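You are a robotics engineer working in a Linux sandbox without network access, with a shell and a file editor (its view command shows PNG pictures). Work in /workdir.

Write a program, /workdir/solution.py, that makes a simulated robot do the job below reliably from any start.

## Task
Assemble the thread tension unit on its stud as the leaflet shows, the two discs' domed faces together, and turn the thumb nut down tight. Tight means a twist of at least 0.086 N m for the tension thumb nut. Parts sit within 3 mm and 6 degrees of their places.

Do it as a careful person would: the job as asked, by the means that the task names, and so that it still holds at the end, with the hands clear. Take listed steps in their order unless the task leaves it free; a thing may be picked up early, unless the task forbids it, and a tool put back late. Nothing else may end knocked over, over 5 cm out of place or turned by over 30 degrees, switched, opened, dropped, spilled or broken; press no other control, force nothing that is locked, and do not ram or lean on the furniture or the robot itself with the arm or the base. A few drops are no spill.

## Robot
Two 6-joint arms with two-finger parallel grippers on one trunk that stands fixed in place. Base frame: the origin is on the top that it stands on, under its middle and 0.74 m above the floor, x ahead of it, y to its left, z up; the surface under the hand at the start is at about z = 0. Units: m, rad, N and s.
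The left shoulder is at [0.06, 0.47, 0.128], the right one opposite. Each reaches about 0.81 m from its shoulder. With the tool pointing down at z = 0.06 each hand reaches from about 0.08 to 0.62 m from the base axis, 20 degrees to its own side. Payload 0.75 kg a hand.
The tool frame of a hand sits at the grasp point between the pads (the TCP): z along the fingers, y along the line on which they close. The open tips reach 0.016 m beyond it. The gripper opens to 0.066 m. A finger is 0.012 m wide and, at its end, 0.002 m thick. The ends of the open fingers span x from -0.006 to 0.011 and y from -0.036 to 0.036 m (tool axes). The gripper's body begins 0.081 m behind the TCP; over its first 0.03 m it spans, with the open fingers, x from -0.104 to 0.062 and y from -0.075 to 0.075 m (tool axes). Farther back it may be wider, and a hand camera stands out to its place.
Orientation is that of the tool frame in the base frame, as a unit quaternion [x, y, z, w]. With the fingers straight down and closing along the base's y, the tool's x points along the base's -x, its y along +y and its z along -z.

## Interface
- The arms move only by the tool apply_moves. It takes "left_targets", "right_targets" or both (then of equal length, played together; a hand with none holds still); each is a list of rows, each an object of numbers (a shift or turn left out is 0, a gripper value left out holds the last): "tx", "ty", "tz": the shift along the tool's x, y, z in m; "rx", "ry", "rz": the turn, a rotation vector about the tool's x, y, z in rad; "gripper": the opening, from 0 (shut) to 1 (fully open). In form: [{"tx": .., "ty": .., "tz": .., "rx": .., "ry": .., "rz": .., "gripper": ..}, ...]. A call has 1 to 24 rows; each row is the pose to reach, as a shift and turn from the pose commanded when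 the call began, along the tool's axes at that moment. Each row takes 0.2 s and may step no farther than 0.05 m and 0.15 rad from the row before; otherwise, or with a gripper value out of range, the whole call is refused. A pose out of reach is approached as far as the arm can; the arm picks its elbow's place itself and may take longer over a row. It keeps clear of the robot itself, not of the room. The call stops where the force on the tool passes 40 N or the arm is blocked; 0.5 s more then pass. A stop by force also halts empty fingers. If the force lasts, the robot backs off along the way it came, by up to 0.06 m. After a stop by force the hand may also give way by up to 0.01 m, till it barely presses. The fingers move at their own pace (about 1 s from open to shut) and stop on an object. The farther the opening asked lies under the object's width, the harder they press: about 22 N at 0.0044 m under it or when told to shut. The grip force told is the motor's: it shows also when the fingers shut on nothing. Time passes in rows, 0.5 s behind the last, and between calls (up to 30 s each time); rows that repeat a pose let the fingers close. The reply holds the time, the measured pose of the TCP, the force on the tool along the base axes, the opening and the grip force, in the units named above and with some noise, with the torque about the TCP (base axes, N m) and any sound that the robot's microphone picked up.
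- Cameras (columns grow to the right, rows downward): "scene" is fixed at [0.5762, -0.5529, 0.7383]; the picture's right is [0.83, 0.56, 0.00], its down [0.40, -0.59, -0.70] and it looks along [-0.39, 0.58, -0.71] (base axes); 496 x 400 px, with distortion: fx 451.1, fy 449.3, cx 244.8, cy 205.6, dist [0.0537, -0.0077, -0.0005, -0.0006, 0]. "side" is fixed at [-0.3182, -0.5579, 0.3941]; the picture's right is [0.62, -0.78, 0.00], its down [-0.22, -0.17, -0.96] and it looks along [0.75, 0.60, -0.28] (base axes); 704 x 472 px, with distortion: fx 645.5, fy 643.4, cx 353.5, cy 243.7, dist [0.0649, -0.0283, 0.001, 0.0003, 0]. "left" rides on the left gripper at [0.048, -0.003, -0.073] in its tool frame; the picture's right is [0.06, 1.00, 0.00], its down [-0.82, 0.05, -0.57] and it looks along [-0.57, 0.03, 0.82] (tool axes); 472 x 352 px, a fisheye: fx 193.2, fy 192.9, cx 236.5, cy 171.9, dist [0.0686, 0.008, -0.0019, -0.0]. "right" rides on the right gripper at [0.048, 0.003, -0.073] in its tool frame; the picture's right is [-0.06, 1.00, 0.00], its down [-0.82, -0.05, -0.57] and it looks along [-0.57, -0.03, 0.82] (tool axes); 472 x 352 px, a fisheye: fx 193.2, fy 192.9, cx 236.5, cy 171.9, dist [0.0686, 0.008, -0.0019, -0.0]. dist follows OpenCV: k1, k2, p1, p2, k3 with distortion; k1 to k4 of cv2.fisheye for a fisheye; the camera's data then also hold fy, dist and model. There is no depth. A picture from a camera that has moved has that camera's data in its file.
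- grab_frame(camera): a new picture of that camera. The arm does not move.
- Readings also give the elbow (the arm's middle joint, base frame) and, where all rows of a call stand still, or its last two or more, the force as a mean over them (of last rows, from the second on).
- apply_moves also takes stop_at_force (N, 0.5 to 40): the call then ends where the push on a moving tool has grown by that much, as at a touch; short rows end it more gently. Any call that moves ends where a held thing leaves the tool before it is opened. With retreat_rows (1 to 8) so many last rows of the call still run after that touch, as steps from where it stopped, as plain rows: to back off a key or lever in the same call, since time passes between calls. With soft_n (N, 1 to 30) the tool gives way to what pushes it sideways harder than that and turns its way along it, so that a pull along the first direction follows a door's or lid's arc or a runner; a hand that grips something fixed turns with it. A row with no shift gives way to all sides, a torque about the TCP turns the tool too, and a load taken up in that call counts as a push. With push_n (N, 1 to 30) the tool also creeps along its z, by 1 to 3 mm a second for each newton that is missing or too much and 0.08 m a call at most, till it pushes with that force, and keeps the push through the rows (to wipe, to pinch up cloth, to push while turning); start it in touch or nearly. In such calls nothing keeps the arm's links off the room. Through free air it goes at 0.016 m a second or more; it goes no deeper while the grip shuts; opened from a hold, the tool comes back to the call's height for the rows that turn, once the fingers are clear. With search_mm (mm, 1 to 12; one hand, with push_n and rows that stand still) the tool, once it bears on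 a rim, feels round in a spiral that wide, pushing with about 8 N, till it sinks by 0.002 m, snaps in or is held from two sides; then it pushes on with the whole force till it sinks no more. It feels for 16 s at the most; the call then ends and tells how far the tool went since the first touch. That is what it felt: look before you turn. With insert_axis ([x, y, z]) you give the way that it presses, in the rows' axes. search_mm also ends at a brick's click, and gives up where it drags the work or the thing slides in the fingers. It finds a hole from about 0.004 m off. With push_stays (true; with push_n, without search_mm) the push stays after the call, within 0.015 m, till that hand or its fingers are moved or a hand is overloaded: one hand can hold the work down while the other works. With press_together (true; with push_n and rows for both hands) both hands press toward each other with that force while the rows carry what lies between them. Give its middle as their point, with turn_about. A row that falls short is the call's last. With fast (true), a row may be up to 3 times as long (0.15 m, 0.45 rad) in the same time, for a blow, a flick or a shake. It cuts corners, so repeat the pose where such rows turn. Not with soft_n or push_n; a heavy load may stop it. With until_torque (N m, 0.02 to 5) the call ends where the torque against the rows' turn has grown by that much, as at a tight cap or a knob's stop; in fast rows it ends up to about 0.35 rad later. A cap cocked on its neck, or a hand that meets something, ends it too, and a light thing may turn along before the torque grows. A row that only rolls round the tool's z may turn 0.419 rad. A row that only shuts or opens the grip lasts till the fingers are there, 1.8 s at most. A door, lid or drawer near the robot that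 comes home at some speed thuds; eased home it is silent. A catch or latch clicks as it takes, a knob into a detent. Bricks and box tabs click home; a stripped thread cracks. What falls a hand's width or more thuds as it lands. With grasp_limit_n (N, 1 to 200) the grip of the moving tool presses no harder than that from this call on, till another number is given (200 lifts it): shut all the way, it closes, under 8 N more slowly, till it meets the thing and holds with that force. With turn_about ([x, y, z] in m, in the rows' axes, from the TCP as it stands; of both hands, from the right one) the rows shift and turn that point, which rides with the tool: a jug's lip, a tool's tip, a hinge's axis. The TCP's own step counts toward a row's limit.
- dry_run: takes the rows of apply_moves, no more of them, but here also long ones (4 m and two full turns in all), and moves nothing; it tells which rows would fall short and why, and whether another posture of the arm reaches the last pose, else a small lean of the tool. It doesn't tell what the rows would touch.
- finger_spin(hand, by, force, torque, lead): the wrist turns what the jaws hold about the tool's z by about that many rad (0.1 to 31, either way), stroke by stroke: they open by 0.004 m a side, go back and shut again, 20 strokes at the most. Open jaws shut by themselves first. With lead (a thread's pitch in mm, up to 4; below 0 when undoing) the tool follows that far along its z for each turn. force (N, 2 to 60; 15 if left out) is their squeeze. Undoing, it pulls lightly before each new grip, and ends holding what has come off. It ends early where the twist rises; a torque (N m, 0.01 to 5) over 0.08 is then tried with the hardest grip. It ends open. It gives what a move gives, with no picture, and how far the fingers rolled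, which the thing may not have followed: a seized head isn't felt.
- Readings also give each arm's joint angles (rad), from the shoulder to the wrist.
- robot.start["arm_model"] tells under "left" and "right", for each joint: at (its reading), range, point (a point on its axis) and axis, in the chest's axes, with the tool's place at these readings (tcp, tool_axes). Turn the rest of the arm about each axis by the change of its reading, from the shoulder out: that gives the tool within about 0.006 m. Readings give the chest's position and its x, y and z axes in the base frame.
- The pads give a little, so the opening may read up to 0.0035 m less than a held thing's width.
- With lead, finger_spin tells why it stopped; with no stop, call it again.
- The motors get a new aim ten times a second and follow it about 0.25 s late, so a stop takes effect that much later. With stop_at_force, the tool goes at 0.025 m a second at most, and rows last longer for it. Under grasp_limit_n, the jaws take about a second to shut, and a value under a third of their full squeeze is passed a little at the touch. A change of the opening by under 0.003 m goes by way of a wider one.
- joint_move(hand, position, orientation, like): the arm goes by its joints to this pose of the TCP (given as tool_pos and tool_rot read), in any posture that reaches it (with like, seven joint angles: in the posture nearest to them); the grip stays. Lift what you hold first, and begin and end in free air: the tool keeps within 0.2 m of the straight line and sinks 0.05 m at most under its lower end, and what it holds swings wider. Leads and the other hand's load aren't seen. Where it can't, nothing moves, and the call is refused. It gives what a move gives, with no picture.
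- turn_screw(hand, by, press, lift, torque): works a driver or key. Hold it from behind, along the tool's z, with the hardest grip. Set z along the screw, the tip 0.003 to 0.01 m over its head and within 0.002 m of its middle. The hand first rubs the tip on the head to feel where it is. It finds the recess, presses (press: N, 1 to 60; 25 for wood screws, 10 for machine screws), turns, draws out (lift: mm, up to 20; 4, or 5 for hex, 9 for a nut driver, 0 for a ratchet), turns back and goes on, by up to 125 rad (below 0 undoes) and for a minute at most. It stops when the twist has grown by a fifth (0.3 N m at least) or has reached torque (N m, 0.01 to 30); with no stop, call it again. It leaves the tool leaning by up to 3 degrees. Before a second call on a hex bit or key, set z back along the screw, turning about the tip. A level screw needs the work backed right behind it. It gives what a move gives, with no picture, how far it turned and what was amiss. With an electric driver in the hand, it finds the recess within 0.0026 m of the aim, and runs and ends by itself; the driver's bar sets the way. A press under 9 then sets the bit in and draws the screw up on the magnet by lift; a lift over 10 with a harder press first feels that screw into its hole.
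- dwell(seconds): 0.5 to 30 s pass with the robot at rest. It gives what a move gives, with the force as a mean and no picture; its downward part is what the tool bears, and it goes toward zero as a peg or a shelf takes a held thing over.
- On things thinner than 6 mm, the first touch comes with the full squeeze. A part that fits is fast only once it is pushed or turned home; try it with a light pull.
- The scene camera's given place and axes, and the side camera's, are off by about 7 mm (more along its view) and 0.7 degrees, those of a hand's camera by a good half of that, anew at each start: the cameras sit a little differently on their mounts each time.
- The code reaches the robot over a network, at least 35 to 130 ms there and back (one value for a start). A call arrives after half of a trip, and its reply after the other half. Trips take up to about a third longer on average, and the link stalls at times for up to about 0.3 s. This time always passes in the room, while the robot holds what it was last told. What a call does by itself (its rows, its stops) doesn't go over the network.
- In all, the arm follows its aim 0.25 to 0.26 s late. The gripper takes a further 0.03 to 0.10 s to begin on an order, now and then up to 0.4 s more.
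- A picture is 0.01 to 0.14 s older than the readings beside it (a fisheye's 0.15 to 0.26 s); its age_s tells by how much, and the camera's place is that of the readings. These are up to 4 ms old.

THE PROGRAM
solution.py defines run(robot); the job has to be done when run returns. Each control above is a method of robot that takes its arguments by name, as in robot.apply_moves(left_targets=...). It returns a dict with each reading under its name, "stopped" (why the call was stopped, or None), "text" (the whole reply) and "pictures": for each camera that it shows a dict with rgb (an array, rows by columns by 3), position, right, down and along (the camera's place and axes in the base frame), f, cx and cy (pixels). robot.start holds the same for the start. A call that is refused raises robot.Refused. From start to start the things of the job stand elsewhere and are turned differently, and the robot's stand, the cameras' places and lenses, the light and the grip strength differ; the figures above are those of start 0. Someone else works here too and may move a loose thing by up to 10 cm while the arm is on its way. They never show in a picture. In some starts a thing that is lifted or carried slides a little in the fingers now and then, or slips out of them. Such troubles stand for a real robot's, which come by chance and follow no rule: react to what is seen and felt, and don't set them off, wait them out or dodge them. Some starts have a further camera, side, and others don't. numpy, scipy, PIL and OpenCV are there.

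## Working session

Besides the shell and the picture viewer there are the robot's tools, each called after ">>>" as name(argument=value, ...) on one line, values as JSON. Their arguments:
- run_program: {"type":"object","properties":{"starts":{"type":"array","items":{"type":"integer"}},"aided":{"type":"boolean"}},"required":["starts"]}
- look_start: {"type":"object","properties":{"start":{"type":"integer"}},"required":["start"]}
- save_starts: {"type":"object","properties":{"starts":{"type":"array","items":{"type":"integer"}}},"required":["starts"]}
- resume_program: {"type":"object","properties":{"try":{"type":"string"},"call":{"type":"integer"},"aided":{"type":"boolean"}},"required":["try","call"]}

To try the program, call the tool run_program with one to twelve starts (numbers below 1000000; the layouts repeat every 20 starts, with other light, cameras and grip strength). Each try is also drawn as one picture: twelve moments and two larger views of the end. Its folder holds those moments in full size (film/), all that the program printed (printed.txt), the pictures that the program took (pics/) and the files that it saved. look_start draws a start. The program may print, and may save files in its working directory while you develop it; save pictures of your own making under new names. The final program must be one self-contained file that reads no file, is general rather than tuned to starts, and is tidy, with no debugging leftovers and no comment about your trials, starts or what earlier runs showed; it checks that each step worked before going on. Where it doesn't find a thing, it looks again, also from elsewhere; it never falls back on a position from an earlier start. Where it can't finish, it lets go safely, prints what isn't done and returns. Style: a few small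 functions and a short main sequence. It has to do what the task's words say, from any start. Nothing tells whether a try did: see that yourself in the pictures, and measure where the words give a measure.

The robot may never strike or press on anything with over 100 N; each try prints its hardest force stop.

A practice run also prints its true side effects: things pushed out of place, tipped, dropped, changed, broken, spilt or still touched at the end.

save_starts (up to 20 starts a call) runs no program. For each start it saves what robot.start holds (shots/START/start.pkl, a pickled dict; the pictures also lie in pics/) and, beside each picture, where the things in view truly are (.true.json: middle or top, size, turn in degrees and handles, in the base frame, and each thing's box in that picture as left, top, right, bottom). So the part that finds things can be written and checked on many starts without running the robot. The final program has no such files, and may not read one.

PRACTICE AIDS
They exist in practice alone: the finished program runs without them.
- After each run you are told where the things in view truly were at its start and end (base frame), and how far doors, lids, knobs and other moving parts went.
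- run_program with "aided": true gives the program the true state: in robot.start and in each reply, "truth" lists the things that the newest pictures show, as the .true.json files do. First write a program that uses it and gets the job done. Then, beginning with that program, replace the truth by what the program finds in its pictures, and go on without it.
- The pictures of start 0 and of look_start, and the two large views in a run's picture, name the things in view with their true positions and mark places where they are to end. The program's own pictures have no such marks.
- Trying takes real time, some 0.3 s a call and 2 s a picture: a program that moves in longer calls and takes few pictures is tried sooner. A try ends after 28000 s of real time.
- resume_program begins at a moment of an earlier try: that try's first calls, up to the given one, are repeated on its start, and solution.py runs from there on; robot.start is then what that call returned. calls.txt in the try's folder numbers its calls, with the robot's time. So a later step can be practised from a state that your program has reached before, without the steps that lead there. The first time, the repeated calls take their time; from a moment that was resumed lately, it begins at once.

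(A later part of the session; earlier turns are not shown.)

```bash
cd /workdir; cat src/h_job.py src/i_hands.py
```

```text
# ---------------------------------------------------------------- moving about and looking

TRAVEL = 170.0              # a height of the tool at which the fingers and their load pass over the stud
SPOT = Shape(turned((13, 0), (13, 28)))
TRUNK = Shape(turned((45, 0), (45, 400)))
SURVEY = ((390, 200, 0), (270, 200, 0), (140, 200, 0), (190, 90, -90), (190, 330, -90), (380, 330, -90), (380, 90, -90))


class Bench:
    """Both arms, and what they find out about the things before them."""

    def __init__(self, robot):
        self.robot, self.arms = robot, [Arm(robot, name) for name in ("left", "right")]
        self.block, self.parts = Thing(BLOCK), [Thing(kind) for kind in PARTS]
        self.map = Map(self.arms, [self.block] + self.parts)
        self.board, self.spots, self.unexamined = None, [], []
        for arm in self.arms:
            self.map.see_fingers(arm, Picture(robot.start["pictures"][arm.name]))

    def other(self, arm):
        return self.arms[arm is self.arms[0]]

    def nearest(self, point):
        return min(self.arms, key=lambda arm: norm(arm.shoulder - point))

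    def on_stud(self, height, turn=0.0):
        return self.block.pose @ pose(Z * height) @ spin(Z, turn)

    def rise(self, arm):
        """A hand at the stud leaves along it."""
        tips = apply(inv(self.block.pose) @ arm.pose, PAD) if self.block.known else None
        if tips is not None and norm(tips[:2]) < 45 and tips[2] < STUD_TOP + 15:
            arm.go(arm.aloft(pose(self.block.pose[:3, 2] * (STUD_TOP + 20 - tips[2])) @ arm.pose, 0), step=12)

    def park(self, arm):
        home = arm.facing((250, 430 * arm.side, 230))
        if norm(arm.pose[:3, 3] - home[:3, 3]) > 40:
            self.rise(arm)
            arm.travel(home, TRAVEL)

    def travel(self, arm, goal, grip=None):
        """One arm at a time works over the board."""
        self.park(self.other(arm))
        self.rise(arm)
        arm.travel(goal, TRAVEL, None if any(part.holder is arm for part in self.parts) else grip)

    def ground(self, points):
        """The height of the surface under each of the points; what stands outside the surveyed area is taken to be tall."""
        felt = self.board.gap(np.c_[points[:, :2], np.ones(len(points))]) < 0 if self.board else True
        return np.where((points[:, 0] > GRID[-1, -1, 0]) | (np.abs(points[:, 1]) > GRID[-1, -1, 1]), 90, FELT * felt)

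    def headroom(self, T, width):
        points = apply(T, hand(width).points)
        return (points[:, 2] - self.ground(points)).min()

    def clearance(self, shape, T, but=None):
        """About how far shape at T is from all things but one, and from the spots where something was seen."""
        things = [thing for thing in self.map.things if thing.known and thing.holder not in self.arms]
        others = [(thing.kind.shape, thing.pose) for thing in things if thing is not but] + [(TRUNK, pose())]
        others += [(SPOT, pose(spot.place * [1, 1, 0])) for spot in self.unexplained(self.spots)]
        return min([shape.gap(other, inv(T) @ place) for other, place in others
                    if norm(place[:2, 3] - T[:2, 3]) < (250 if other in (BLOCK.shape, TRUNK) else 130)], default=99)

    def unexplained(self, spots):
        middles = [part.middle for part in self.parts if part.known and not part.holder]
        return [spot for spot in spots if all(norm((spot.place - middle)[:2]) > 22 for middle in middles)]

    def free(self, arm, T, width, margin):
        return arm.reaches(T) and self.headroom(T, width) > margin and self.clearance(hand(width), T) > margin

    def look(self, arm):
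        """Take a picture, and learn from the loose things near the camera that it shows where they are expected."""
        picture = Picture(self.robot.grab_frame(camera=arm.name)["pictures"][arm.name])
        self.map.follow(arm)
        picture.seen = {}
        for thing in self.map.things:
            if thing.known and not thing.holder:
                self.map.loosen(thing, sigmas(0.05, 0, 0, 0.05))
                if norm(thing.middle - arm.camera[:3, 3]) < (400 if thing is self.block else 200):
                    picture.seen[thing] = self.map.see(arm, picture, thing)
        picture.camera, picture.arm, picture.reading, picture.screens = arm.camera, arm, arm.reading, self.map.screens(arm)
        return picture

    def look_at(self, arm, point, distance, turn=0, lean=0):
        """Look from about that distance, turn and lean, as far as the reach and the things around allow."""
        for back, more, out in itertools.product((0, 30, 60, 110, 170), (0, 45, -45, 90, -90), (0, 15, 30, 45)):
            T = arm.facing(point, 0, -out) @ spin(Z, turn + more) @ spin(Y, lean) @ pose((-20, 0, 73 - distance - back))
            if self.free(arm, T, OPEN, 12):
                self.travel(arm, T, OPEN)
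                return self.look(arm)
        raise Trouble("there is no place to look from")

    def survey(self):
        """Look over the whole bench for the block and for the spots where parts may lie."""
        pictures = []
        for arm, (x, y, turn) in itertools.product(self.arms, SURVEY):
            self.travel(arm, pose((x, y * arm.side, 190)) @ spin(Z, turn * arm.side) @ spin(Y, 180), OPEN)
            pictures.append(self.look(arm))
        if not any(picture.seen.get(self.block) for picture in pictures):
            self.board = self.board or TopView(pictures, FELT).board()
            self.find_block(TopView(pictures, FELT + 27).slabs())
            self.calibrate()
        view = TopView(pictures, FELT + 3, [self.block])
        self.board, self.spots = view.board(), view.spots()
        for part in self.parts:
            if part.known and not part.holder and all(norm((spot.place - part.middle)[:2]) > 22 for spot in self.spots):
                part.forget()
        self.unexamined = self.unexplained(self.spots)

    def find_block(self, places):
        """Its outline is the same both ways round, so a picture also has to tell on which side the pin is."""
        self.block.forget()
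        for place, turn in itertools.product(places[:3], (0, 90, -90)):
            pictures = [self.look_at(self.nearest(place), place, 220, turn, -12)]
            guesses = [pose((*place[:2], FELT)) @ spin(Y, tip) @ spin(Z, turn) for turn in range(0, 180, 6) for tip in (0, -12)]
            fits = [fit_all(pictures, BLOCK.shape, T, sigmas(14, 8, 4, 3)) for T in likeliest(pictures, BLOCK.shape, guesses, 40, 5)]
            worse, better = ranked(fit_all(pictures, BLOCK.shape, ranked(fits)[-1].pose @ spin(Z, turn), sigmas(2, 4, 2, 1)) for turn in (0, 180))
            if better.share > 0.65 and better.score > worse.score + 25:
                return self.map.put(self.block, better.pose, sigmas(15, 15, 5, 5))
        raise Trouble("the block is not in sight")

    def calibrate(self):
        """Views of the block from several postures tell the errors of the arms' readings."""
        first = self.nearest(self.block.middle)
        for arm in (first, self.other(first)):
            views = ((230, 0, 0), (200, 75, -12), (200, -75, -12), (190, 0, -35), (180, 0, 12))
            seen = [self.look_at(arm, self.block.middle - 20 * Z, *view).seen.get(self.block) for view in views]
            if sum(fit is not None for fit in seen) < 3:
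                self.block.forget()
                raise Trouble(f"the {arm.name} camera does not make out the block")
            if arm is first and tilt(self.block.pose) < 5.5:
                level = self.ground(self.block.middle[None])
                self.map.impose(self.block, settled(BLOCK.shape, self.block.pose, level), sigmas(999, 0.1, 0.1, 999))
            elif arm is first:
                self.map.impose(self.block, resting(BLOCK.shape, self.block.pose, [0]), sigmas(999, 1, 99, 999))

    def examine(self, spot):
        """Look at a spot from three sides, and note the part that lies there."""
        arm, found = self.nearest(spot.place), []
        pictures = [self.look_at(arm, spot.place, 125, *view) for view in ((0, -15), (100, -25), (-100, -25))]
        loose = sorted((part for part in self.parts if not part.holder), key=lambda part: strangeness(part.kind, spot))
        for flat, parts in ((True, loose[:5]), (False, loose[:3])):
            found += [(explain(pictures, part.kind, spot.place, LEVELS, flat), part) for part in parts]
            fit, part = max(found, key=lambda pair: pair[0].score * np.exp(-(strangeness(pair[1].kind, spot) / 5.5) ** 2 - 0.2 * pair[1].known))
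            if fit.share > 0.66:
                break
        if fit.share > 0.5:
            tip = 1 if abs(fit.pose[2, 2]) > 0.995 else 4
            self.map.put(part, pose(fit.pose[:3, 3], settled(part.kind.shape, fit.pose, LEVELS)[:3, :3]), sigmas(2, 1.5, tip, 2))

    def find(self, part):
        """Examine the spots, those of the part's colour first, until it turns up."""
        if not self.unexamined:
            self.survey()
        self.unexamined.sort(key=lambda spot: strangeness(part.kind, spot))
        while self.unexamined and not part.known:
            self.examine(self.unexamined.pop(0))
        if not part.known:
            raise Trouble(f"the {part.kind.name} is not in sight")

    def lose(self, thing, how):
        """The thing has to be searched for anew."""
        thing.forget()
        self.unexamined = []
        raise Trouble(f"the {thing.kind.name} {how}")


# ---------------------------------------------------------------- handling the parts

DEPTH = 4.5                 # how far behind the tips a thing is best held
LEAN = 40                   # degrees from the axis of a part within which a hand can fit it


def grasp(grip, turn, lean):
    """The tool in a thing's axes, as it holds it at grip."""
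    return pose((grip[0], 0, grip[1])) @ spin(Z, turn) @ spin(Y, 180 + lean) @ pose(Z * DEPTH - PAD)


def turns(kind, grip):
    """The ways round in which the fingers can take a part at grip."""
    return (0, 180) if grip[0] else (0, 180, 30, -30, 150, -150) if kind.keyed else range(0, 360, 15)


def opening(grip):
    return grip[2] + 11


def wide(part):
    """The opening at which the fingers pass all that is on the stud."""
    return max(42, 2 * round(part.kind.radius) + 10)


class Hands(Bench):
    """Takes the parts up, and sees to it that they are held the right way."""

    def holding(self, arm, held, height, turn, most=16):
        """The tool as it holds a part on the stud's axis; both lean by up to most degrees if the reach demands it."""
        goal = self.on_stud(height, turn)
        return arm.leant(goal @ inv(held), goal[:3, 3], most)

    def plan_fit(self, arm, part, held, most=16):
        """For a part held so in the tool's axes: its turn on the stud, and the height at which to let it go."""
        kind, options = part.kind, []
        low = kind.seat + max(5 - apply(inv(held), fingers(OPEN).corners)[:, 2].min(), 2)
        for turn in () if held[2, 2] > -0.65 else (0,) if kind.keyed else range(0, 360, 10):
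            top, seat = (self.holding(arm, held, height, turn, most) for height in (STUD_TOP + 8, low))
            if arm.reaches(top) and arm.reaches(seat):
                cost = abs(arm.inverse(top)[5]) + 2 * abs(seat[:3, 1] @ self.block.pose[:3, 0]) + tilt(inv(self.block.pose) @ top @ held)
                options.append((cost, turn))
        for (_, turn), height in itertools.product(sorted(options)[:3], low + np.arange(0, 1 if kind.keyed else 40, 5)):
            if self.clearance(hand(wide(part)), self.holding(arm, held, height, turn, most), part) > 2.5:
                return turn, height
        return None

    def grasps(self, part, lying):
        """Each arm, grip and tool pose by which the part can be taken as it is lying, the easiest first."""
        options = []
        for grip in part.kind.grips:
            for turn, lean in itertools.product(turns(part.kind, grip), range(-180, 180, 10)):
                T = lying @ grasp(grip, turn, lean)
                short = max(min(0.7, grip[1] - 1.3) - self.headroom(T, opening(grip)), 0) / -T[2, 2] if T[2, 2] < -0.6 else 99
                cost = tilt(T @ spin(X, 180)) + 40 * part.kind.grips.index(grip) + 60 * (grip[0] * turn > 0) + 10 * (turn % 180 > 0) * part.kind.keyed
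                options += [(cost + 6 * abs(arm.inverse(T)[5]) + norm(T[:3, 3] - arm.shoulder) / 10, arm, grip, T @ pose(-Z * short))
                            for arm in self.arms if short < DEPTH + 0.5 and arm.reaches(T, 0.05) and arm.reaches(T @ pose(-30 * Z), 0.05)]
        return [option[1:] for option in sorted(options, key=lambda option: option[0])]

    def plan_pick(self, part, lying, *tests):
        """The easiest of the grasps that is clear of other things and passes the first test that any of them passes."""
        grasps = self.grasps(part, lying)
        for test in tests:
            failed = set()
            for arm, grip, T in grasps:
                held = inv(T) @ lying
                alike = arm, grip, *held[:3, 0 if part.kind.keyed else 2].round(2), held[0, 2].round(2)
                if alike not in failed and all(self.clearance(hand(opening(grip)), T @ pose(-back * Z), part) > 2 for back in (0, 30)):
                    if test(arm, held, grip):
                        return arm, grip, inv(held)
                    failed.add(alike)
        return None

    def pick(self, part):
        """Take the part up: if possible so that the same hand can fit it, else so that it can be handed over or set down."""
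        lying = part.pose if part.holder else settled(part.kind.shape, part.pose, LEVELS)
        plan = self.plan_pick(part, lying,
                              lambda arm, held, grip: self.plan_fit(arm, part, held, 10 * part.kind.keyed),
                              lambda arm, held, grip: held[2, 2] > -0.65 and self.plan_handover(arm, part, held, grip),
                              lambda arm, held, grip: held[2, 2] < -0.65)
        if not plan:
            self.lose(part, "cannot be taken up as it lies")
        arm, grip, relative = plan
        self.travel(arm, part.pose @ relative @ pose(-30 * Z), opening(grip))
        self.close_on(arm, part, relative, grip)
        arm.go(arm.aloft(raised(arm.pose, 25), 0), step=6)

    def close_on(self, arm, part, relative, grip):
        """From nearby, put the fingers around the part, shut them and see that they hold it."""
        for back in (8, 0):
            self.map.loosen(part, sigmas(0.5, 0.3, 0.1, 1) * (3 if back else 1))
            if not self.map.see(arm, self.look(arm), part) and back:
                if part.holder in self.arms:
                    raise Trouble(f"the {arm.name} camera does not make out the {part.kind.name}")
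                self.lose(part, "is not where it was")
            arm.arrive(part.pose @ relative @ pose(-back * Z), 2.0 if back else 0.8)
        self.map.see(arm, self.look(arm), part)
        before = part.pose
        arm.grip(0, grasp_limit_n=200)
        if abs(arm.width - grip[2] + 1) > 4:
            arm.grip(opening(grip))
            arm.go(arm.aloft(arm.pose @ pose(-30 * Z), 0), step=10)
            raise Trouble(f"the fingers did not get hold of the {part.kind.name}")
        centred = pose(-arm.pose[:3, 1] * apply(inv(arm.pose) @ before, (grip[0], 0, grip[1]))[1]) @ before
        self.map.put(part, centred, sigmas(0.8, 0.4, 2, 2), arm)
        part.grip = grip

    def check_grip(self, arm, part, touched=False):
        """Look how the part sits in the fingers: it may have slid, or swung about the line between the pads."""
        picture, shape = self.look(arm), part.kind.shape
        if arm.width < 4:
            self.lose(part, "has slipped out of the fingers")
        self.map.loosen(part, sigmas(0.15, 0.15, 1.5, 1))
        picture.screens = self.map.screens(arm, part)
        same = picture.fit(shape, inv(picture.camera) @ part.pose, np.diag(sigmas(0.6, 0.4, 2, 2) ** 2), picture.screens)
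        if touched or same.share < 0.6:
            pivot = pose(apply(part.pose, (part.grip[0], 0, part.grip[1])), arm.pose[:3, :3])
            swung = [pivot @ spin(Y, turn) @ inv(pivot) @ part.pose for turn in range(-90, 91, 6)]
            fits = [fit_all([picture], shape, T, sigmas(2, 2, 3, 3)) for T in [part.pose] + likeliest([picture], shape, swung, 5, 5)]
            other = max(fits, key=lambda fit: fit.score - angle(fit.pose[:3, 2], part.pose[:3, 2]) / 8)
            if other.score > same.score + 0.15 * abs(same.score) + 3 and other.share > 0.5:
                self.map.put(part, other.pose, sigmas(1.5, 1.5, 3, 3), arm)
        self.map.see(arm, picture, part)
        return picture

    def meetings(self, giver):
        """Poses in which a hand can hold something out to the other."""
        poses = [aimed(pose((290, 0, 230)), axis) @ spin(Z, turn) for axis in AXES if axis[1] * giver.side < -0.2 for turn in range(0, 360, 30)]
        return [T for T in poses if giver.reaches(T, 0.2) and giver.reaches(T @ pose(-70 * Z))]

    def plan_handover(self, giver, part, held, holds):
        """Where the giver holds the part out, and the grip and the grasp by which the other hand can take it and fit it."""
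        taker, meetings, options = self.other(giver), self.meetings(giver), []
        for grip in part.kind.grips:
            for turn, lean in itertools.product(turns(part.kind, grip), (0, 15, -15, 30, -30)):
                T = held @ grasp(grip, turn, lean)
                gap = min(hand(holds[2]).gap(hand(width), T) for width in (grip[2], opening(grip))) if T[2, 2] < 0.5 else 0
                if gap > 2:
                    options.append((abs(lean) / 10 - min(gap, 6) - inv(T)[0, 2], grip, grasp(grip, turn, lean)))
        for _, grip, relative in sorted(options, key=lambda option: option[0])[:40]:
            if self.plan_fit(taker, part, inv(relative), 10 * part.kind.keyed):
                def ease(T):
                    taking = T @ held @ relative
                    return min(giver.ease(T), taker.ease(taking), taker.ease(taking @ pose(-110 * Z)) + 0.1, -taking[1, 2] * taker.side)
                best = max(meetings, key=ease)
                if ease(best) > 0.2:
                    return best, grip, relative
        return None

    def hand_over(self, giver, part, meeting, grip, relative):
        taker, holds = self.other(giver), part.grip
        self.travel(giver, meeting)
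        self.check_grip(giver, part)
        taker.go(part.pose @ relative @ pose(-110 * Z), part.pose @ relative @ pose(-35 * Z), grip=opening(grip))
        try:
            self.close_on(taker, part, relative, grip)
            giver.grip(opening(holds))
        finally:
            leaving = giver if part.holder is taker else taker
            leaving.go(leaving.pose @ pose(-30 * Z), leaving.pose @ pose(-70 * Z), step=10)
            self.park(leaving)

    def put_down(self, arm, part):
        """Set the part on a free place of the felt: upright if that can be, and so that a hand can take and fit it from there."""
        held = inv(arm.pose) @ part.pose
        places = sorted(GRID[::12, ::12].reshape(-1, 3), key=lambda place: norm(place - [280, 0, 0]))
        places = (place for place in places if self.board.gap(place + Z) < -20 and self.clearance(SPOT, pose(place + FELT * Z)) > 35)
        for place, turn in itertools.product(itertools.islice(places, 8), range(0, 360, 30)):
            T = pose(place) @ spin(Z, turn) @ (inv(held) if held[2, 2] < -0.65 else spin(Y, 180))
            T = raised(T, 1 + FELT - min(apply(T @ held, part.kind.shape.corners)[:, 2].min(), apply(T, hand(OPEN).corners)[:, 2].min()))
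            lying = resting(part.kind.shape, T @ held, [FELT])
            if self.free(arm, T, opening(part.grip), 0.5) and (held[2, 2] > -0.65 or self.plan_pick(
                    part, lying, lambda taker, taken, grip: self.plan_fit(taker, part, taken, 10 * part.kind.keyed))):
                self.travel(arm, arm.aloft(raised(T, 15), 0))
                arm.arrive(T, 1.5, step=3)
                arm.grip(opening(part.grip))
                self.map.put(part, lying, sigmas(2, 1, 1, 3))
                return arm.go(arm.aloft(T @ pose(-40 * Z), 0), step=10)
        raise Trouble(f"there is no place to set the {part.kind.name} down")
```

```bash
cd /workdir; cat src/j_job.py; cat dev/exp_head.py dev/spy.py dev/lib.py dev/v4.py dev/cal.py
```

```text
# ---------------------------------------------------------------- the job

DRAW = 44.0                 # mm by which the block may be drawn nearer
TIGHT = 0.16                # N m: the twist asked for, with the wrist's friction and a margin


class Job(Hands):
    """Builds the unit up on the stud."""

    def sink(self, arm, part, goal):
        """Lower the part lightly onto the tip that it meets at goal, and wiggle it if it stays there."""
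        held, lift = inv(arm.pose) @ part.pose, np.eye(6)[1]
        for _ in range(6):
            step = (arm.steer(held, goal) - arm.joints) * (1 - lift)
            if norm(step * [0, 0, 0, 200, 200, 25]) < 0.3:
                break
            arm.play([arm.joints + step] * 2)
        drop = (arm.steer(held, goal @ pose(-4.5 * Z)) - arm.joints) * lift
        arm.play([arm.joints + drop * share for share in (0.2, 0.4, 0.6, 0.8, 1, 1)])
        for radius in (1.4, 2.0, 2.4):
            if offset(goal, part.pose)[2] < -3:
                break
            arm.wiggle(radius, 0.6)

    def carry(self, arm, part, height, turn):
        return self.holding(arm, inv(arm.pose) @ part.pose, height, turn)

    def plan_again(self, arm, part):
        plan = self.plan_fit(arm, part, inv(arm.pose) @ part.pose)
        if not plan:
            raise Trouble(f"the {part.kind.name} has swung too far in the fingers")
        return plan

    def thread(self, arm, part, level, depth):
        """Get the part over the tip at level, and see it go down to depth under it."""
        for shift in ((0, 0), (0, 0), (0.7, 0), (-0.7, 0), (0, 0.6), (0, -0.6), (1.3, 0), (-1.3, 0)):
            turn, release = self.plan_again(arm, part)
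            arm.arrive(self.carry(arm, part, level + 5, turn), 1.5)
            self.map.loosen(self.block, sigmas(0.3, 0, 0, 0.2))
            self.check_grip(arm, part)
            if offset(self.on_stud(level, turn), part.pose)[2] < 1:
                continue
            self.sink(arm, part, pose(arm.pose[:3, :2] @ shift) @ self.on_stud(level, turn))
            self.check_grip(arm, part, touched=True)
            if offset(self.on_stud(level, turn), part.pose)[2] < -depth and tilt(inv(self.block.pose) @ part.pose) < 22:
                return turn, release
            arm.go(arm.aloft(pose(self.block.pose[:3, 2] * 10) @ arm.pose, 0), step=5)
        raise Trouble(f"the {part.kind.name} does not go on")

    def fit(self, arm, part, turn):
        """Put the part on the stud, and a keyed one on the pin too; the nut is left on the stud's tip."""
        self.travel(arm, arm.aloft(self.on_stud(STUD_TOP + 35, turn) @ inv(part.pose) @ arm.pose, 0))
        self.map.loosen(self.block, sigmas(0.5, 0, 0, 0.5))
        if not self.check_grip(arm, part).seen[self.block]:
            self.block.forget()
            raise Trouble("the block is not where it was")
        turn, release = self.thread(arm, part, STUD_TOP, 2.5)
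        if part.kind.keyed:
            level = PIN_TOP - (6.5 if part.kind is CHECK_SPRING else 0)
            arm.go(self.carry(arm, part, level + 12, turn), step=4)
            self.check_grip(arm, part, touched=True)
            turn, release = self.thread(arm, part, level, 4 if part.kind is CHECK_SPRING else 2.5)
        if part.kind is not NUT:
            arm.go(self.carry(arm, part, release, turn), step=3)
        rest = part.pose if part.kind is NUT else self.on_stud(part.kind.seat, turn)
        arm.grip(wide(part))
        self.map.put(part, rest, sigmas(0.5, 1, 2, 2), self.block)
        self.map.loosen(self.block, sigmas(0.7, 0, 0, 0.7))
        self.rise(arm)

    def check_seat(self, arm, part):
        picture = self.look_at(arm, part.middle, 115, 0, -25)
        self.map.see(arm, picture, part)

    def advance(self, part):
        """Take the next step with the part; true once it is on the stud."""
        if not self.block.known:
            self.survey()
        elif not part.known:
            self.find(part)
        elif part.holder not in self.arms:
            self.pick(part)
        else:
            arm = part.holder
            self.check_grip(arm, part)
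            held = inv(arm.pose) @ part.pose
            if plan := self.plan_fit(arm, part, held):
                self.fit(arm, part, plan[0])
                self.check_seat(arm, part)
                return True
            if held[2, 2] > -0.65 and (plan := self.plan_handover(arm, part, held, part.grip)):
                self.hand_over(arm, part, *plan)
            else:
                self.put_down(arm, part)
        return False

    def assemble(self, part):
        troubles = 0
        for _ in range(30):
            try:
                if self.advance(part):
                    return
            except Trouble as trouble:
                print(f"Trying again: {trouble}.")
                troubles += 1
                if troubles == 6:
                    break
        raise Trouble(f"the {part.kind.name} could not be fitted")

    def at_stud(self, arm, height, roll, off=2.0):
        """The tool along the stud with its tips at height and its last joint at roll; off is the stud's x in its axes."""
        T = self.on_stud(height) @ spin(Y, 180) @ pose(-PAD[2] * Z)
        return T @ spin(Z, np.degrees(roll - arm.inverse(T)[5])) @ pose(-off * X)

    def draw_near(self):
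        """Turning the nut takes a hand that stands upright over it; if none reaches, pull the block a little by its stud."""
        def ease(arm, shift):
            return arm.ease(pose(shift) @ self.at_stud(arm, STUD_TOP, 0))
        if any(ease(arm, 0 * Z) > 0 for arm in self.arms):
            return
        shifts = [rot(Z * np.radians(turn)) @ X * length for length in np.arange(20, DRAW + 1, 6) for turn in range(90, 271, 10)]
        options = [(min(ease(arm, shift), 0.06) * 400 + min(self.clearance(BLOCK.shape, pose(shift) @ self.block.pose, self.block), 8)
                    - norm(shift) / 20 + arm.side, arm, shift) for arm in self.arms for shift in shifts]
        _, arm, shift = max(options, key=lambda option: option[0])
        T = min((self.at_stud(arm, 42, roll, PAD[0]) for roll in np.arange(-2.6, 2.7, 0.1)), key=lambda T: abs(T[:3, 0] @ shift))
        self.travel(arm, arm.aloft(raised(T, STUD_TOP - 25), 0), 20)
        self.look(arm)
        arm.go(arm.leant(T, apply(T, PAD)), step=8)
        arm.grip(0, grasp_limit_n=15)
        start = arm.pose
        for pull in range(20, 80, 4):
            arm.go(pose(unit(shift) * pull) @ start, step=6)
            if norm(arm.pose[:3, 3] - start[:3, 3]) > norm(shift) - 3:
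                break
        arm.go(arm.pose)
        arm.grip(20)
        self.map.put(self.block, pose((arm.pose - start)[:3, 3] * [1, 1, 0]) @ self.block.pose, sigmas(3, 0.1, 0.1, 10))
        if not self.look_at(arm, self.block.middle - 20 * Z, 200).seen[self.block]:
            self.block.forget()

    def nut_height(self, arm, nut):
        self.map.loosen(self.block, sigmas(0.3, 0, 0, 0.3))
        self.map.loosen(nut, sigmas(0.1, 1.5, 0.1, 0))
        self.map.see(arm, self.look(arm), nut)
        return offset(self.block.pose, nut.pose)[2]

    def stroke(self, arm, height):
        """Turn the nut by nearly a turn with a light grip; true if it met with resistance."""
        arm.arrive(self.at_stud(arm, height + 4, -2.7), 1.0)
        arm.grip(0, grasp_limit_n=6)
        stopped = arm.send([np.r_[0, 0, 0, 0, 0, 0.3 * row] for row in range(1, 19)], until_torque=0.05)["stopped"]
        if stopped:
            arm.take_aim()
        arm.grip(36)
        arm.send([np.r_[0, 0, 0, 0, 0, (-2.7 - arm.reading[5]) * row / 14] for row in range(1, 15)])
        return bool(stopped)

    def wrench(self, arm):
        """Turn the nut a little with the hardest grip; gives the twist that it stood."""
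        arm.arrive(self.at_stud(arm, NUT.seat + 4, -2.2, PAD[0]), 0.7)
        arm.grip(0, grasp_limit_n=200)
        twists = []
        for _ in range(3):
            arm.send([np.r_[0, 0, 0, 0, 0, turn] for turn in (0.05, 0.1, 0.1, 0.1, 0.1)])
            twists.append(-arm.twist)
        arm.grip(36)
        return np.mean(twists[1:])

    def tighten(self):
        nut, arm = self.parts[-1], max(self.arms, key=lambda arm: arm.ease(self.at_stud(arm, STUD_TOP, 0)))
        self.travel(arm, arm.aloft(self.at_stud(arm, STUD_TOP + 25, -2.7), 0), 36)
        height = self.nut_height(arm, nut)
        for _ in range(20):
            stopped, height = self.stroke(arm, height), self.nut_height(arm, nut)
            if stopped and height < NUT.seat + 2:
                break
        else:
            raise Trouble("the thumb nut does not run down")
        if not any(self.wrench(arm) > TIGHT for _ in range(8)):
            raise Trouble("the thumb nut does not come tight")

    def withdraw(self):
        """Set down what is still held, and take the hands away."""
        for part in self.parts:
            if part.holder in self.arms:
                self.put_down(part.holder, part)
        for arm in self.arms:
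            self.park(arm)


def run(robot):
    job = Job(robot)
    try:
        job.survey()
        job.draw_near()
        for part in job.parts:
            job.assemble(part)
        job.tighten()
        print("The tension unit is assembled and the thumb nut is tight.")
    except (Trouble, robot.Refused) as trouble:
        print(f"Not finished: {trouble}.")
    job.withdraw()

import pickle,time
np.set_printoptions(precision=2, suppress=True, linewidth=170)
NAMES={'tension stud block':BLOCK,'spring barrel':BARREL,'check spring':CHECK_SPRING,'thread guard':GUARD,'release washer':RELEASE_WASHER,'stop washer':STOP_WASHER,'beehive spring':BEEHIVE,'numbered dial':DIAL,'tension thumb nut':NUT}
def truekind(t):
    if t['name']=='tension disc': return UPPER_DISC if t['tilt']>90 else LOWER_DISC
    return NAMES.get(t['name'])
def truepose(t):
    n=t['name']; T=pose(np.array(t['centre'])*1000)@spin(Z,t['yaw'])
    if t['tilt']>170 and n!='tension disc': T=T@spin(X,180)
    off={'check spring':-9.5,'thread guard':-7.5}.get(n,0)
    return T@pose((off,0,-t['size'][2]*500))
def errs(A): return np.r_[np.degrees(A.error[:6]),A.error[6:9],np.degrees(A.error[9:12])]
LOG=[]
def dump():
    pickle.dump(LOG,open('log.pkl','wb'))
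def record(job,arm,reply,tag,shares=None):
    LOG.append(dict(tag=tag,arm=arm.name,pic=reply['pictures'][arm.name],reading=arm.reading.copy(),w=arm.width,truth=reply.get('truth'),error=arm.error.copy(),cam=arm.camera,tool=arm.pose,shares=shares,
      things={t.kind.name:(t.pose,getattr(t.holder,'name',None) or (t.holder and 'block')) for t in job.map.things if t.rest is not None}))
def d6(d): return np.r_[d[:3],np.degrees(d[3:])]

# instrumentation
TRUTH={}; T0=time.time()
def wrap(cls,name,after=None,before=None):
    f=getattr(cls,name)
    def g(self,*a,**k):
        if before: before(self,*a)
        r=f(self,*a,**k)
        if after: after(self,r,*a)
        return r
    setattr(cls,name,g)
class Spy:
    def __init__(s,robot): s.r=robot; s.start=robot.start; s.Refused=robot.Refused; s.n=0
    def __getattr__(s,n):
        f=getattr(s.r,n)
        def g(**k):
            s.n+=1; r=f(**k)
            if n=='grab_frame':
                s.last=r; discs=[]
                for t in r.get('truth') or []:
                    if t['name']=='tension disc': discs.append(t)
                    elif truekind(t): TRUTH[truekind(t)]=t
                for t in discs: TRUTH[truekind(t)]=t
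            elif r.get('stopped') and 'until_torque' not in k: say('   STOP',r['stopped'])
            return r
        return g
SPY=None
LINES=[]
def say(*a): LINES.append(f'{SPY.n:4d} '+' '.join(map(str,a)))
def print(*a):
    import builtins; say('!!',*a); builtins.print(SPY.n,*a)
def tr(k):
    t=TRUTH.get(k); return '' if not t else f"T{(np.array(t['centre'])*1000).round().astype(int).tolist()} y{t['yaw']:.0f} t{t['tilt']}"
def trel(k):
    t,b=TRUTH.get(k),TRUTH.get(BLOCK)
    return '' if not t or not b else f"Trel{(np.array(t['centre'])*1000-np.array(b['centre'])*1000+[0,0,52-t['size'][2]*500]).round().astype(int).tolist()} t{t['tilt']}"
def caller():
    import sys; f=sys._getframe(3); o=[]
    while f and len(o)<3:
        if f.f_code.co_name not in('g','<listcomp>','look_at'): o.append(f.f_code.co_name)
        f=f.f_back
    return '<'.join(o)
def pz(T): return f'{T[:3,3].round().astype(int).tolist()} y{np.degrees(np.arctan2(T[1,0],T[0,0])):.0f} t{tilt(T):.0f}'
def relog(J,A,tag):
    LOG[-1].update(tag=tag,cam=A.camera,tool=A.pose,things={t.kind.name:(t.pose,getattr(t.holder,'name',None) or (t.holder and 'block')) for t in J.map.things if t.rest is not None})
wrap(Job,'look',lambda J,p,A:(record(J,A,J.robot.last,caller(),{t.kind.name:f and round(float(f.share),2) for t,f in p.seen.items()}),LOG[-1].update(n=SPY.n)))
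def after_check(J,p,A,part,*a):
    relog(J,A,part.kind.name[:8]+' '+caller()); h=inv(A.pose)@part.pose
    o=f'   #{len(LOG)-1} {caller().split("<")[0]:7s} held {h[:3,3].round(1)} swing {np.degrees(np.arctan2(h[0,2],-h[2,2])):.0f} w{A.width:.1f}'
    if J.block.known and norm(offset(J.block.pose,part.pose)[:2])<30: o+=f' rel {offset(J.block.pose,part.pose)[:3].round(1)} tilt {tilt(inv(J.block.pose)@part.pose):.0f} '+trel(part.kind)
    else: o+=f' at t{tilt(part.pose):.0f} '+tr(part.kind)
    say(o)
wrap(Job,'check_grip',after_check)
wrap(Arm,'wiggle',lambda A,r,*a:say('      wiggle',a[0],A.force[2]))
wrap(Job,'survey',lambda J,r:say('survey: spots',[s.place[:2].astype(int).tolist() for s in J.spots],'block',pz(J.block.pose),tr(BLOCK),'cpu',round(time.process_time())))
wrap(Job,'calibrate',lambda J,r:say('calib',[errs(A)[:9].round(1) for A in J.arms]),lambda J:say('block found',pz(J.block.pose),tr(BLOCK)))
wrap(Job,'draw_near',lambda J,r:say('drawn',J.block.known and pz(J.block.pose),tr(BLOCK)))
def after_ex(J,r,spot):
    P=[p for p in J.parts if p.known and not p.holder and norm((p.middle-spot.place)[:2])<25]; relog(J,J.nearest(spot.place),'examine')
    say(f'  #{len(LOG)-1} examined',spot.place[:2],[(p.kind.name,p.middle.round().tolist(),round(tilt(p.pose)),tr(p.kind)) for p in P])
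wrap(Job,'examine',after_ex)
wrap(Job,'assemble',None,lambda J,p:say('==',p.kind.name,'cpu',round(time.process_time()),'real',round(time.time()-T0)))
wrap(Job,'close_on',lambda J,r,A,p,rel,g:say(f'  #{len(LOG)-1} closed w{A.width:.1f}'),lambda J,A,p,rel,g:say(f'  pick {A.name} grip {g} lean {180-tilt(rel):.0f} tool t{180-tilt(A.pose):.0f} q',A.reading.round(1)))
wrap(Job,'hand_over',None,lambda J,A,p,*a:say('  handover',A.name))
wrap(Job,'put_down',lambda J,r,A,p:say('  put down',pz(p.pose)))
wrap(Job,'check_seat',lambda J,r,A,p:(relog(J,A,'seat '+p.kind.name),say(f'  #{len(LOG)-1} SEAT',offset(J.block.pose,p.pose)[:3].round(1),trel(p.kind),'want',p.kind.seat,tr(BLOCK))))
wrap(Job,'nut_height',lambda J,r,A,p:(relog(J,A,'nut'),say(f'  #{len(LOG)-1} nut z {r:.1f}',trel(NUT),tr(BLOCK))))
wrap(Job,'stroke',lambda J,r,A,h:r and say('  stop'))
wrap(Job,'wrench',lambda J,r,A:say('  twist',round(r,3)))
run0=run
def run(robot):
    global SPY
    SPY=Spy(robot)
    try: run0(SPY)
    finally: say('end cpu',round(time.process_time()),'real',round(time.time()-T0)); open('trace.txt','w').write('\n'.join(LINES)+'\n'); dump()
import glob,pickle,time,json,sys
for f in sorted(glob.glob('/workdir/src/[a-y]*.py')): exec(compile(open(f).read(),f,'exec'))
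np.set_printoptions(precision=2, suppress=True, linewidth=170)
def draw(pic,items,c=None,h=44,z=4,gam=.7,txt='',r=14):
    "items: (shape,T,screens)"
    tr=[]
    for it in items:
        P,Tn=pic.edges(*it)
        if len(P): uv,n=pic.trace(it[1],P,Tn); tr.append((uv,*pic.seek(uv,n,1.5)))
    if c is None: c=pic.project(items[0][1][:3,3]+items[0][1][:3,:3]@items[0][0].corners.mean(0))
    M=np.array([[1/z,0,c[0]-h],[0,1/z,c[1]-h]])
    im=cv2.warpAffine(((pic.rgb[...,::-1]/255)**gam*255).astype(np.uint8),M,(int(2*h*z),int(2*h*z)),flags=cv2.INTER_CUBIC|cv2.WARP_INVERSE_MAP)
    for uv,d,w in tr:
        for u,dd,ww in zip(uv,d,w):
            cv2.circle(im,tuple(int(round(a*16)) for a in (u-c+h)*z),r,(0,255,255) if abs(dd)<.6 and ww>.3 else (0,0,255),-1,cv2.LINE_AA,4)
    if txt: cv2.putText(im,txt,(3,13),0,.45,(0,0,0),3); cv2.putText(im,txt,(3,13),0,.45,(255,255,255),1)
    return im
def sheet(ims,n,fn='/workdir/v/a.png'):
    ims=list(ims)
    while len(ims)%n: ims.append(np.zeros_like(ims[0]))
    cv2.imwrite(fn,np.vstack([np.hstack(ims[i:i+n]) for i in range(0,len(ims),n)]))
class FakeRobot:
    def __init__(s,start): s.start=start
def shot(n): return pickle.load(open(f'/workdir/shots/{n}/start.pkl','rb'))
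NAMES={'tension stud block':BLOCK,'spring barrel':BARREL,'check spring':CHECK_SPRING,'thread guard':GUARD,'release washer':RELEASE_WASHER,'stop washer':STOP_WASHER,'beehive spring':BEEHIVE,'numbered dial':DIAL,'tension thumb nut':NUT}
def truekind(t):
    if t['name']=='tension disc': return UPPER_DISC if t['tilt']>90 else LOWER_DISC
    return NAMES.get(t['name'])
def truepose(t):
    n=t['name']; T=pose(np.array(t['centre'])*1000)@spin(Z,t['yaw'])
    if t['tilt']>170 and n!='tension disc': T=T@spin(X,180)
    off={'check spring':-9.5,'thread guard':-7.5}.get(n,0)
    return T@pose((off,0,-t['size'][2]*500))
def errs(A): return np.r_[np.degrees(A.error[:6]),A.error[6:9],np.degrees(A.error[9:12])]
exec(open('/workdir/dev/lib.py').read())
KN={k.name:k for k in [BLOCK]+PARTS}
def shot_of(i,l,h=70,z=2.5,c=None,only=None,over=True):
    pic=Picture(l['pic']); V=inv(l['cam']); w=round(l['w']); fs=[(fingers(w),V@l['tool']),(palm(w),V@l['tool'])]
    items=[(KN[n].shape,V@T,fs+[(KN[m].shape,V@U) for m,(U,hh) in l['things'].items() if m!=n and (hh or m=='block')]) for n,(T,hd) in l['things'].items() if (only is None or n in only) and norm((V@T)[:3,3])<400]
    if c is None: c=pic.project(apply(V@l['tool'],[8,0,18]))
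    elif isinstance(c,str): c=pic.project(apply(V@l['things'][c][0],KN[c].middle))
    return draw(pic,items if over else [],c=np.array(c,float),h=h,z=z,txt=f"{i} {l['tag']}",r=11)
if __name__=='__main__':
    # run, indices, halfsize, [x], [centre kind]
    log=pickle.load(open(f'/workdir/runs/{sys.argv[1]}/log.pkl','rb')); sel=[]
    for a in sys.argv[2].split(','):
        b=list(map(int,a.split('-'))); sel+=range(b[0],b[-1]+1)
    h=float(sys.argv[3]); mode=sys.argv[4] if len(sys.argv)>4 else 'o'; c=sys.argv[5] if len(sys.argv)>5 else None
    ims=[shot_of(i,log[i],h,160/h,over=m=='o',c=c) for m in mode for i in sel]
    sheet(ims,min(5,len(sel)),'/workdir/v/'+(sys.argv[6] if len(sys.argv)>6 else 'a')+'.png')
exec(open('/workdir/dev/lib.py').read())
STARTS=[101,103,105,106,110,115,117,118]
import functools
@functools.lru_cache(None)
def load(n,run='019'):
    log=pickle.load(open(f'/workdir/runs/{run}_start{n}/log.pkl','rb'))
    for l in log: l['P']=Picture(l['pic'])
    return log
def arm_at(J,l):
    for a in J.arms: a.reading=a.inverse(a.facing((250,430*a.side,230)))
    A=[a for a in J.arms if a.name==l['arm']][0]; A.reading=l['reading']; A.width=l['w']; return A
def truths(l): return {truekind(t):t for t in l['truth'] if truekind(t)}
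def newjob(n):
    st=shot(n); J=Job(FakeRobot(st))
    for A in J.arms: J.map.see_fingers(A,Picture(st['pictures'][A.name]))
    return J
def replay(J,ls):
    sh=[]
    for l in ls:
        A=arm_at(J,l); J.map.follow(A); f=J.map.see(A,l['P'],J.block) if norm(J.block.middle-A.camera[:3,3])<400 else None; sh.append(f.share if f else 0)
    return np.array(sh)
def judge(J,log):
    E=[]
    for l in log:
        if not l['tag'].startswith('id'): continue
        A=arm_at(J,l); A.error[12:]=0
        for k,t in truths(l).items():
            if k.name in l['tag'] and t['tilt'] in (0,180) and k in(BARREL,NUT,DIAL,RELEASE_WASHER,GUARD,UPPER_DISC):
                T=truepose(t); f=l['P'].fit(k.shape,inv(A.camera)@T,np.diag(sigmas(5,5,2,2)**2),J.map.screens(A))
                if f.share>.6: E.append((A.camera@f.pose)[:3,3]-T[:3,3])
    E=np.array(E); return E
if __name__=='__main__':
  for n in STARTS:
    log=load(n); cal=[l for l in log if 'calibrate' in l['tag']]; t=truths(cal[0])[BLOCK]; sv=[l for l in log if l['tag']=='survey']
    if t['tilt']: continue
    for mode in ('level','twice'):
        J=newjob(n); J.map.put(J.block,truepose(t)@pose((3,-3,0)),sigmas(10,.1,.1,3))
        sh=replay(J,cal)
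        if mode!='level': sh=replay(J,sv)
        if mode=='twice':
            for A in J.arms: s=J.map.slots[A]; J.map.cov[s]=0; J.map.cov[:,s]=0; J.map.cov[s,s]=np.r_[ARM_DOUBT,PLAY]**2/4
            J.map.put(J.block,J.block.pose,sigmas(5,.1,.1,1)); sh=replay(J,cal+sv)
        E=judge(J,log); print(n,mode,J.block.pose[:2,3]-truepose(t)[:2,3],'mean',E.mean(0),'max',abs(E).max(0),len(E),sh[:10] if mode=='level' else [errs(A)[:9].round(1) for A in J.arms])
```

```bash
cd /workdir; cat runs/021_start12/trace.txt | cut -c1-220; echo; cat runs/021_start5/trace.txt | cut -c1-250
```

```text
  35 block found [247, 27, 13] y91 t4 T[256, 31, 64] y88 t0
  60 calib [array([-1.3,  0.3, -0.2,  2.5,  0.5,  1.2,  1.1, -0.6,  2.4]), array([ 3.1,  0.7, -0.5, -6.2, -1.3,  0.4,  0.2,  0.6, -3.2])]
  60 survey: spots [[262, 206], [262, 282], [266, -224], [266, -142], [268, -298], [352, -236], [352, 140], [352, 220], [354, -156], [370, -36], [380, 16], [408, 292]] block [251, 32, 12] y88 t0 T[256, 31, 64] y88 t0 cpu
  60 drawn [251, 32, 12] y88 t0 T[256, 31, 64] y88 t0
  60 == spring barrel cpu 16 real 116
  69   #27 examined [ 268. -298.] [('stop washer', [268.0, -299.0, 22.0], 0, 'T[265, -300, 23] y-90 t0')]
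  80   #30 examined [380.  16.] [('spring barrel', [379.0, 14.0, 20.0], 0, 'T[383, 14, 21] y122 t0')]
  82   pick left grip (0, 5.5, 25) lean 0 tool t0 q [-0.9  1.   0.7 -0.   1.5  0.1]
  93   #33 closed w24.9
  95    #34 advance held [ 3.5  0.  16.2] swing -0 w24.9 at t1 T[383, 15, 40] y123 t1
  97    #35 fit     held [ 3.5  0.  16.2] swing -0 w24.9 rel [  0.7   0.8 134.3] tilt 1 Trel[-1, 1, 134] t0
  99    #36 thread  held [ 3.5  0.  16.1] swing -1 w24.9 rel [  0.8  -0.5 109.4] tilt 1 Trel[1, 1, 109] t1
 107    #37 thread  held [ 3.5  0.  16.1] swing -0 w24.9 rel [ -0.1  -0.4 100.2] tilt 1 Trel[1, 0, 100] t1
 112   #38 SEAT [-0.  -0.1 30.9] Trel[0, 0, 31] t0 want 31 T[256, 31, 64] y88 t0
 112 == check spring cpu 36 real 222
 122   #41 examined [262. 206.] [('check spring', [272.0, 205.0, 26.0], 0, 'T[274, 205, 25] y0 t0')]
 124   pick left grip (0, 5.5, 15) lean 0 tool t0 q [-0.9  0.2  1.9 -0.   1.  -0.9]
 130   #44 closed w14.6
 132    #45 advance held [ 2.7 -0.5 17.2] swing 3 w14.6 at t3 T[274, 206, 50] y-1 t1
 135    #46 fit     held [ 1.3  0.3 18.8] swing 2 w14.6 rel [  0.2   0.7 136.9] tilt 3 Trel[0, 8, 139] t4
 137    #47 thread  held [ 1.3  0.3 18.9] swing 2 w14.6 rel [ -0.4  -0.  109. ] tilt 0 Trel[1, 7, 111] t3
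 143       wiggle 1.4 0.7
 144    #48 thread  held [ 1.3  0.4 19. ] swing 2 w14.6 rel [ 1.   0.7 98.4] tilt 1 Trel[0, 8, 101] t2
 146    #49 fit     held [ 1.3  0.4 19. ] swing 2 w14.6 rel [-0.4 -0.1 65.6] tilt 0 Trel[1, 7, 68] t3
 149    #50 thread  held [ 1.3  0.4 18.9] swing 2 w14.6 rel [-0.9  0.8 57.9] tilt 0 Trel[0, 6, 60] t2
 153       wiggle 1.4 4.9
 154       wiggle 2.0 5.5
 155    #51 thread  held [ 3.5  0.2 18.8] swing 1 w14.7 rel [-2.8 -0.5 49.4] tilt 1 Trel[0, 7, 53] t4
 159    #52 thread  held [ 3.  -0.3 18.8] swing 8 w14.7 rel [-0.6  0.5 57.7] tilt 7 Trel[-1, 8, 61] t4
 163    #53 thread  held [ 4.8  0.2 17.8] swing -12 w14.7 rel [-1.3  0.4 50.4] tilt 13 Trel[-1, 9, 53] t5
 170    #54 thread  held [ 5.6  0.6 17.5] swing -12 w14.7 rel [-2.4  0.2 58.6] tilt 1 Trel[0, 7, 63] t18
 178       wiggle 1.4 0.6
 179    #55 thread  held [ 4.8 -0.2 17.9] swing -13 w14.7 rel [-1.3 -0.2 46.2] tilt 1 Trel[1, 8, 51] t19
 185   #56 SEAT [ 0.1  0.5 40.1] Trel[0, 8, 48] t24 want 41 T[256, 31, 64] y88 t0
 185 == thread guard cpu 77 real 379
 195   #59 examined [408. 292.] [('thread guard', [408.0, 288.0, 18.0], 0, 'T[410, 288, 19] y-124 t0')]
 198   pick left grip (28.7, 6, 12) lean 0 tool t0 q [-0.5  0.4  1.6 -0.   1.1  1.6]
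 205   #62 closed w11.2
 207    #63 advance held [31.9  0.3 16.9] swing 0 w11.2 at t1 T[411, 287, 43] y-124 t0
 211    #64 fit     held [31.8  0.4 17.1] swing 0 w11.2 rel [  1.    1.2 137. ] tilt 0 Trel[-1, 8, 136] t2
 213    #65 thread  held [31.8  0.5 17.2] swing 0 w11.2 rel [  0.8  -0.  109. ] tilt 0 Trel[0, 8, 108] t2
 219    #66 thread  held [31.8  0.5 17.3] swing 0 w11.2 rel [-0.2  0.1 99.5] tilt 1 Trel[0, 7, 100] t3
 221    #67 fit     held [29.8  0.5  1.4] swing -29 w11.2 rel [-0.4 -0.3 94.2] tilt 30 Trel[1, 9, 90] t30
 227    #68 thread  held [ 21.1   0.4 -11.8] swing -66 w11.2 rel [-2.1  0.2 94.2] tilt 39 Trel[0, 9, 88] t33
 235       wiggle 1.4 35.9
 236       wiggle 2.0 29.8
 237    STOP stopped in row 10 (left hand): the force on the tool passed its limit at 41 N (the readings are from after the stop); the commanded pose is now the measured one
 237 !! Trying again: the left arm was stopped: stopped in row 10 (left hand): the force on the tool passed its limit at 41 N (the readings are from after the stop); the commanded pose is now the measured one.
 238    #69 advance held [ 20.8   0.2 -11.3] swing -67 w11.3 rel [-1.4 -0.1 93.5] tilt 39 Trel[0, 10, 88] t32
 238 !! Trying again: there is no place to set the thread guard down.
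 239    #70 advance held [ 21.    0.2 -11.3] swing -70 w11.3 rel [-1.6 -0.1 93.4] tilt 42 Trel[0, 9, 88] t32
 239 !! Trying again: there is no place to set the thread guard down.
 240    #71 advance held [ 19.    2.4 -12. ] swing -65 w11.3 rel [-0.2  2.3 95.1] tilt 37 Trel[0, 9, 90] t32
 240 !! Trying again: there is no place to set the thread guard down.
 241    #72 advance held [ 17.9   1.8 -11.1] swing -63 w11.3 rel [ 1.1  1.7 94.8] tilt 35 Trel[0, 9, 90] t32
 241 !! Trying again: there is no place to set the thread guard down.
 242    #73 advance held [ 19.3   0.6 -10.8] swing -61 w11.3 rel [ 0.1  0.4 94. ] tilt 33 Trel[0, 9, 90] t32
 242 !! Trying again: there is no place to set the thread guard down.
 242 !! Not finished: the thread guard could not be fitted.
 242 end cpu 106 real 534

  35 block found [446, 7, 14] y-93 t6 T[449, 12, 64] y-94 t0
  46 !! Not finished: the left camera does not make out the block.
  47 end cpu 13 real 88
```

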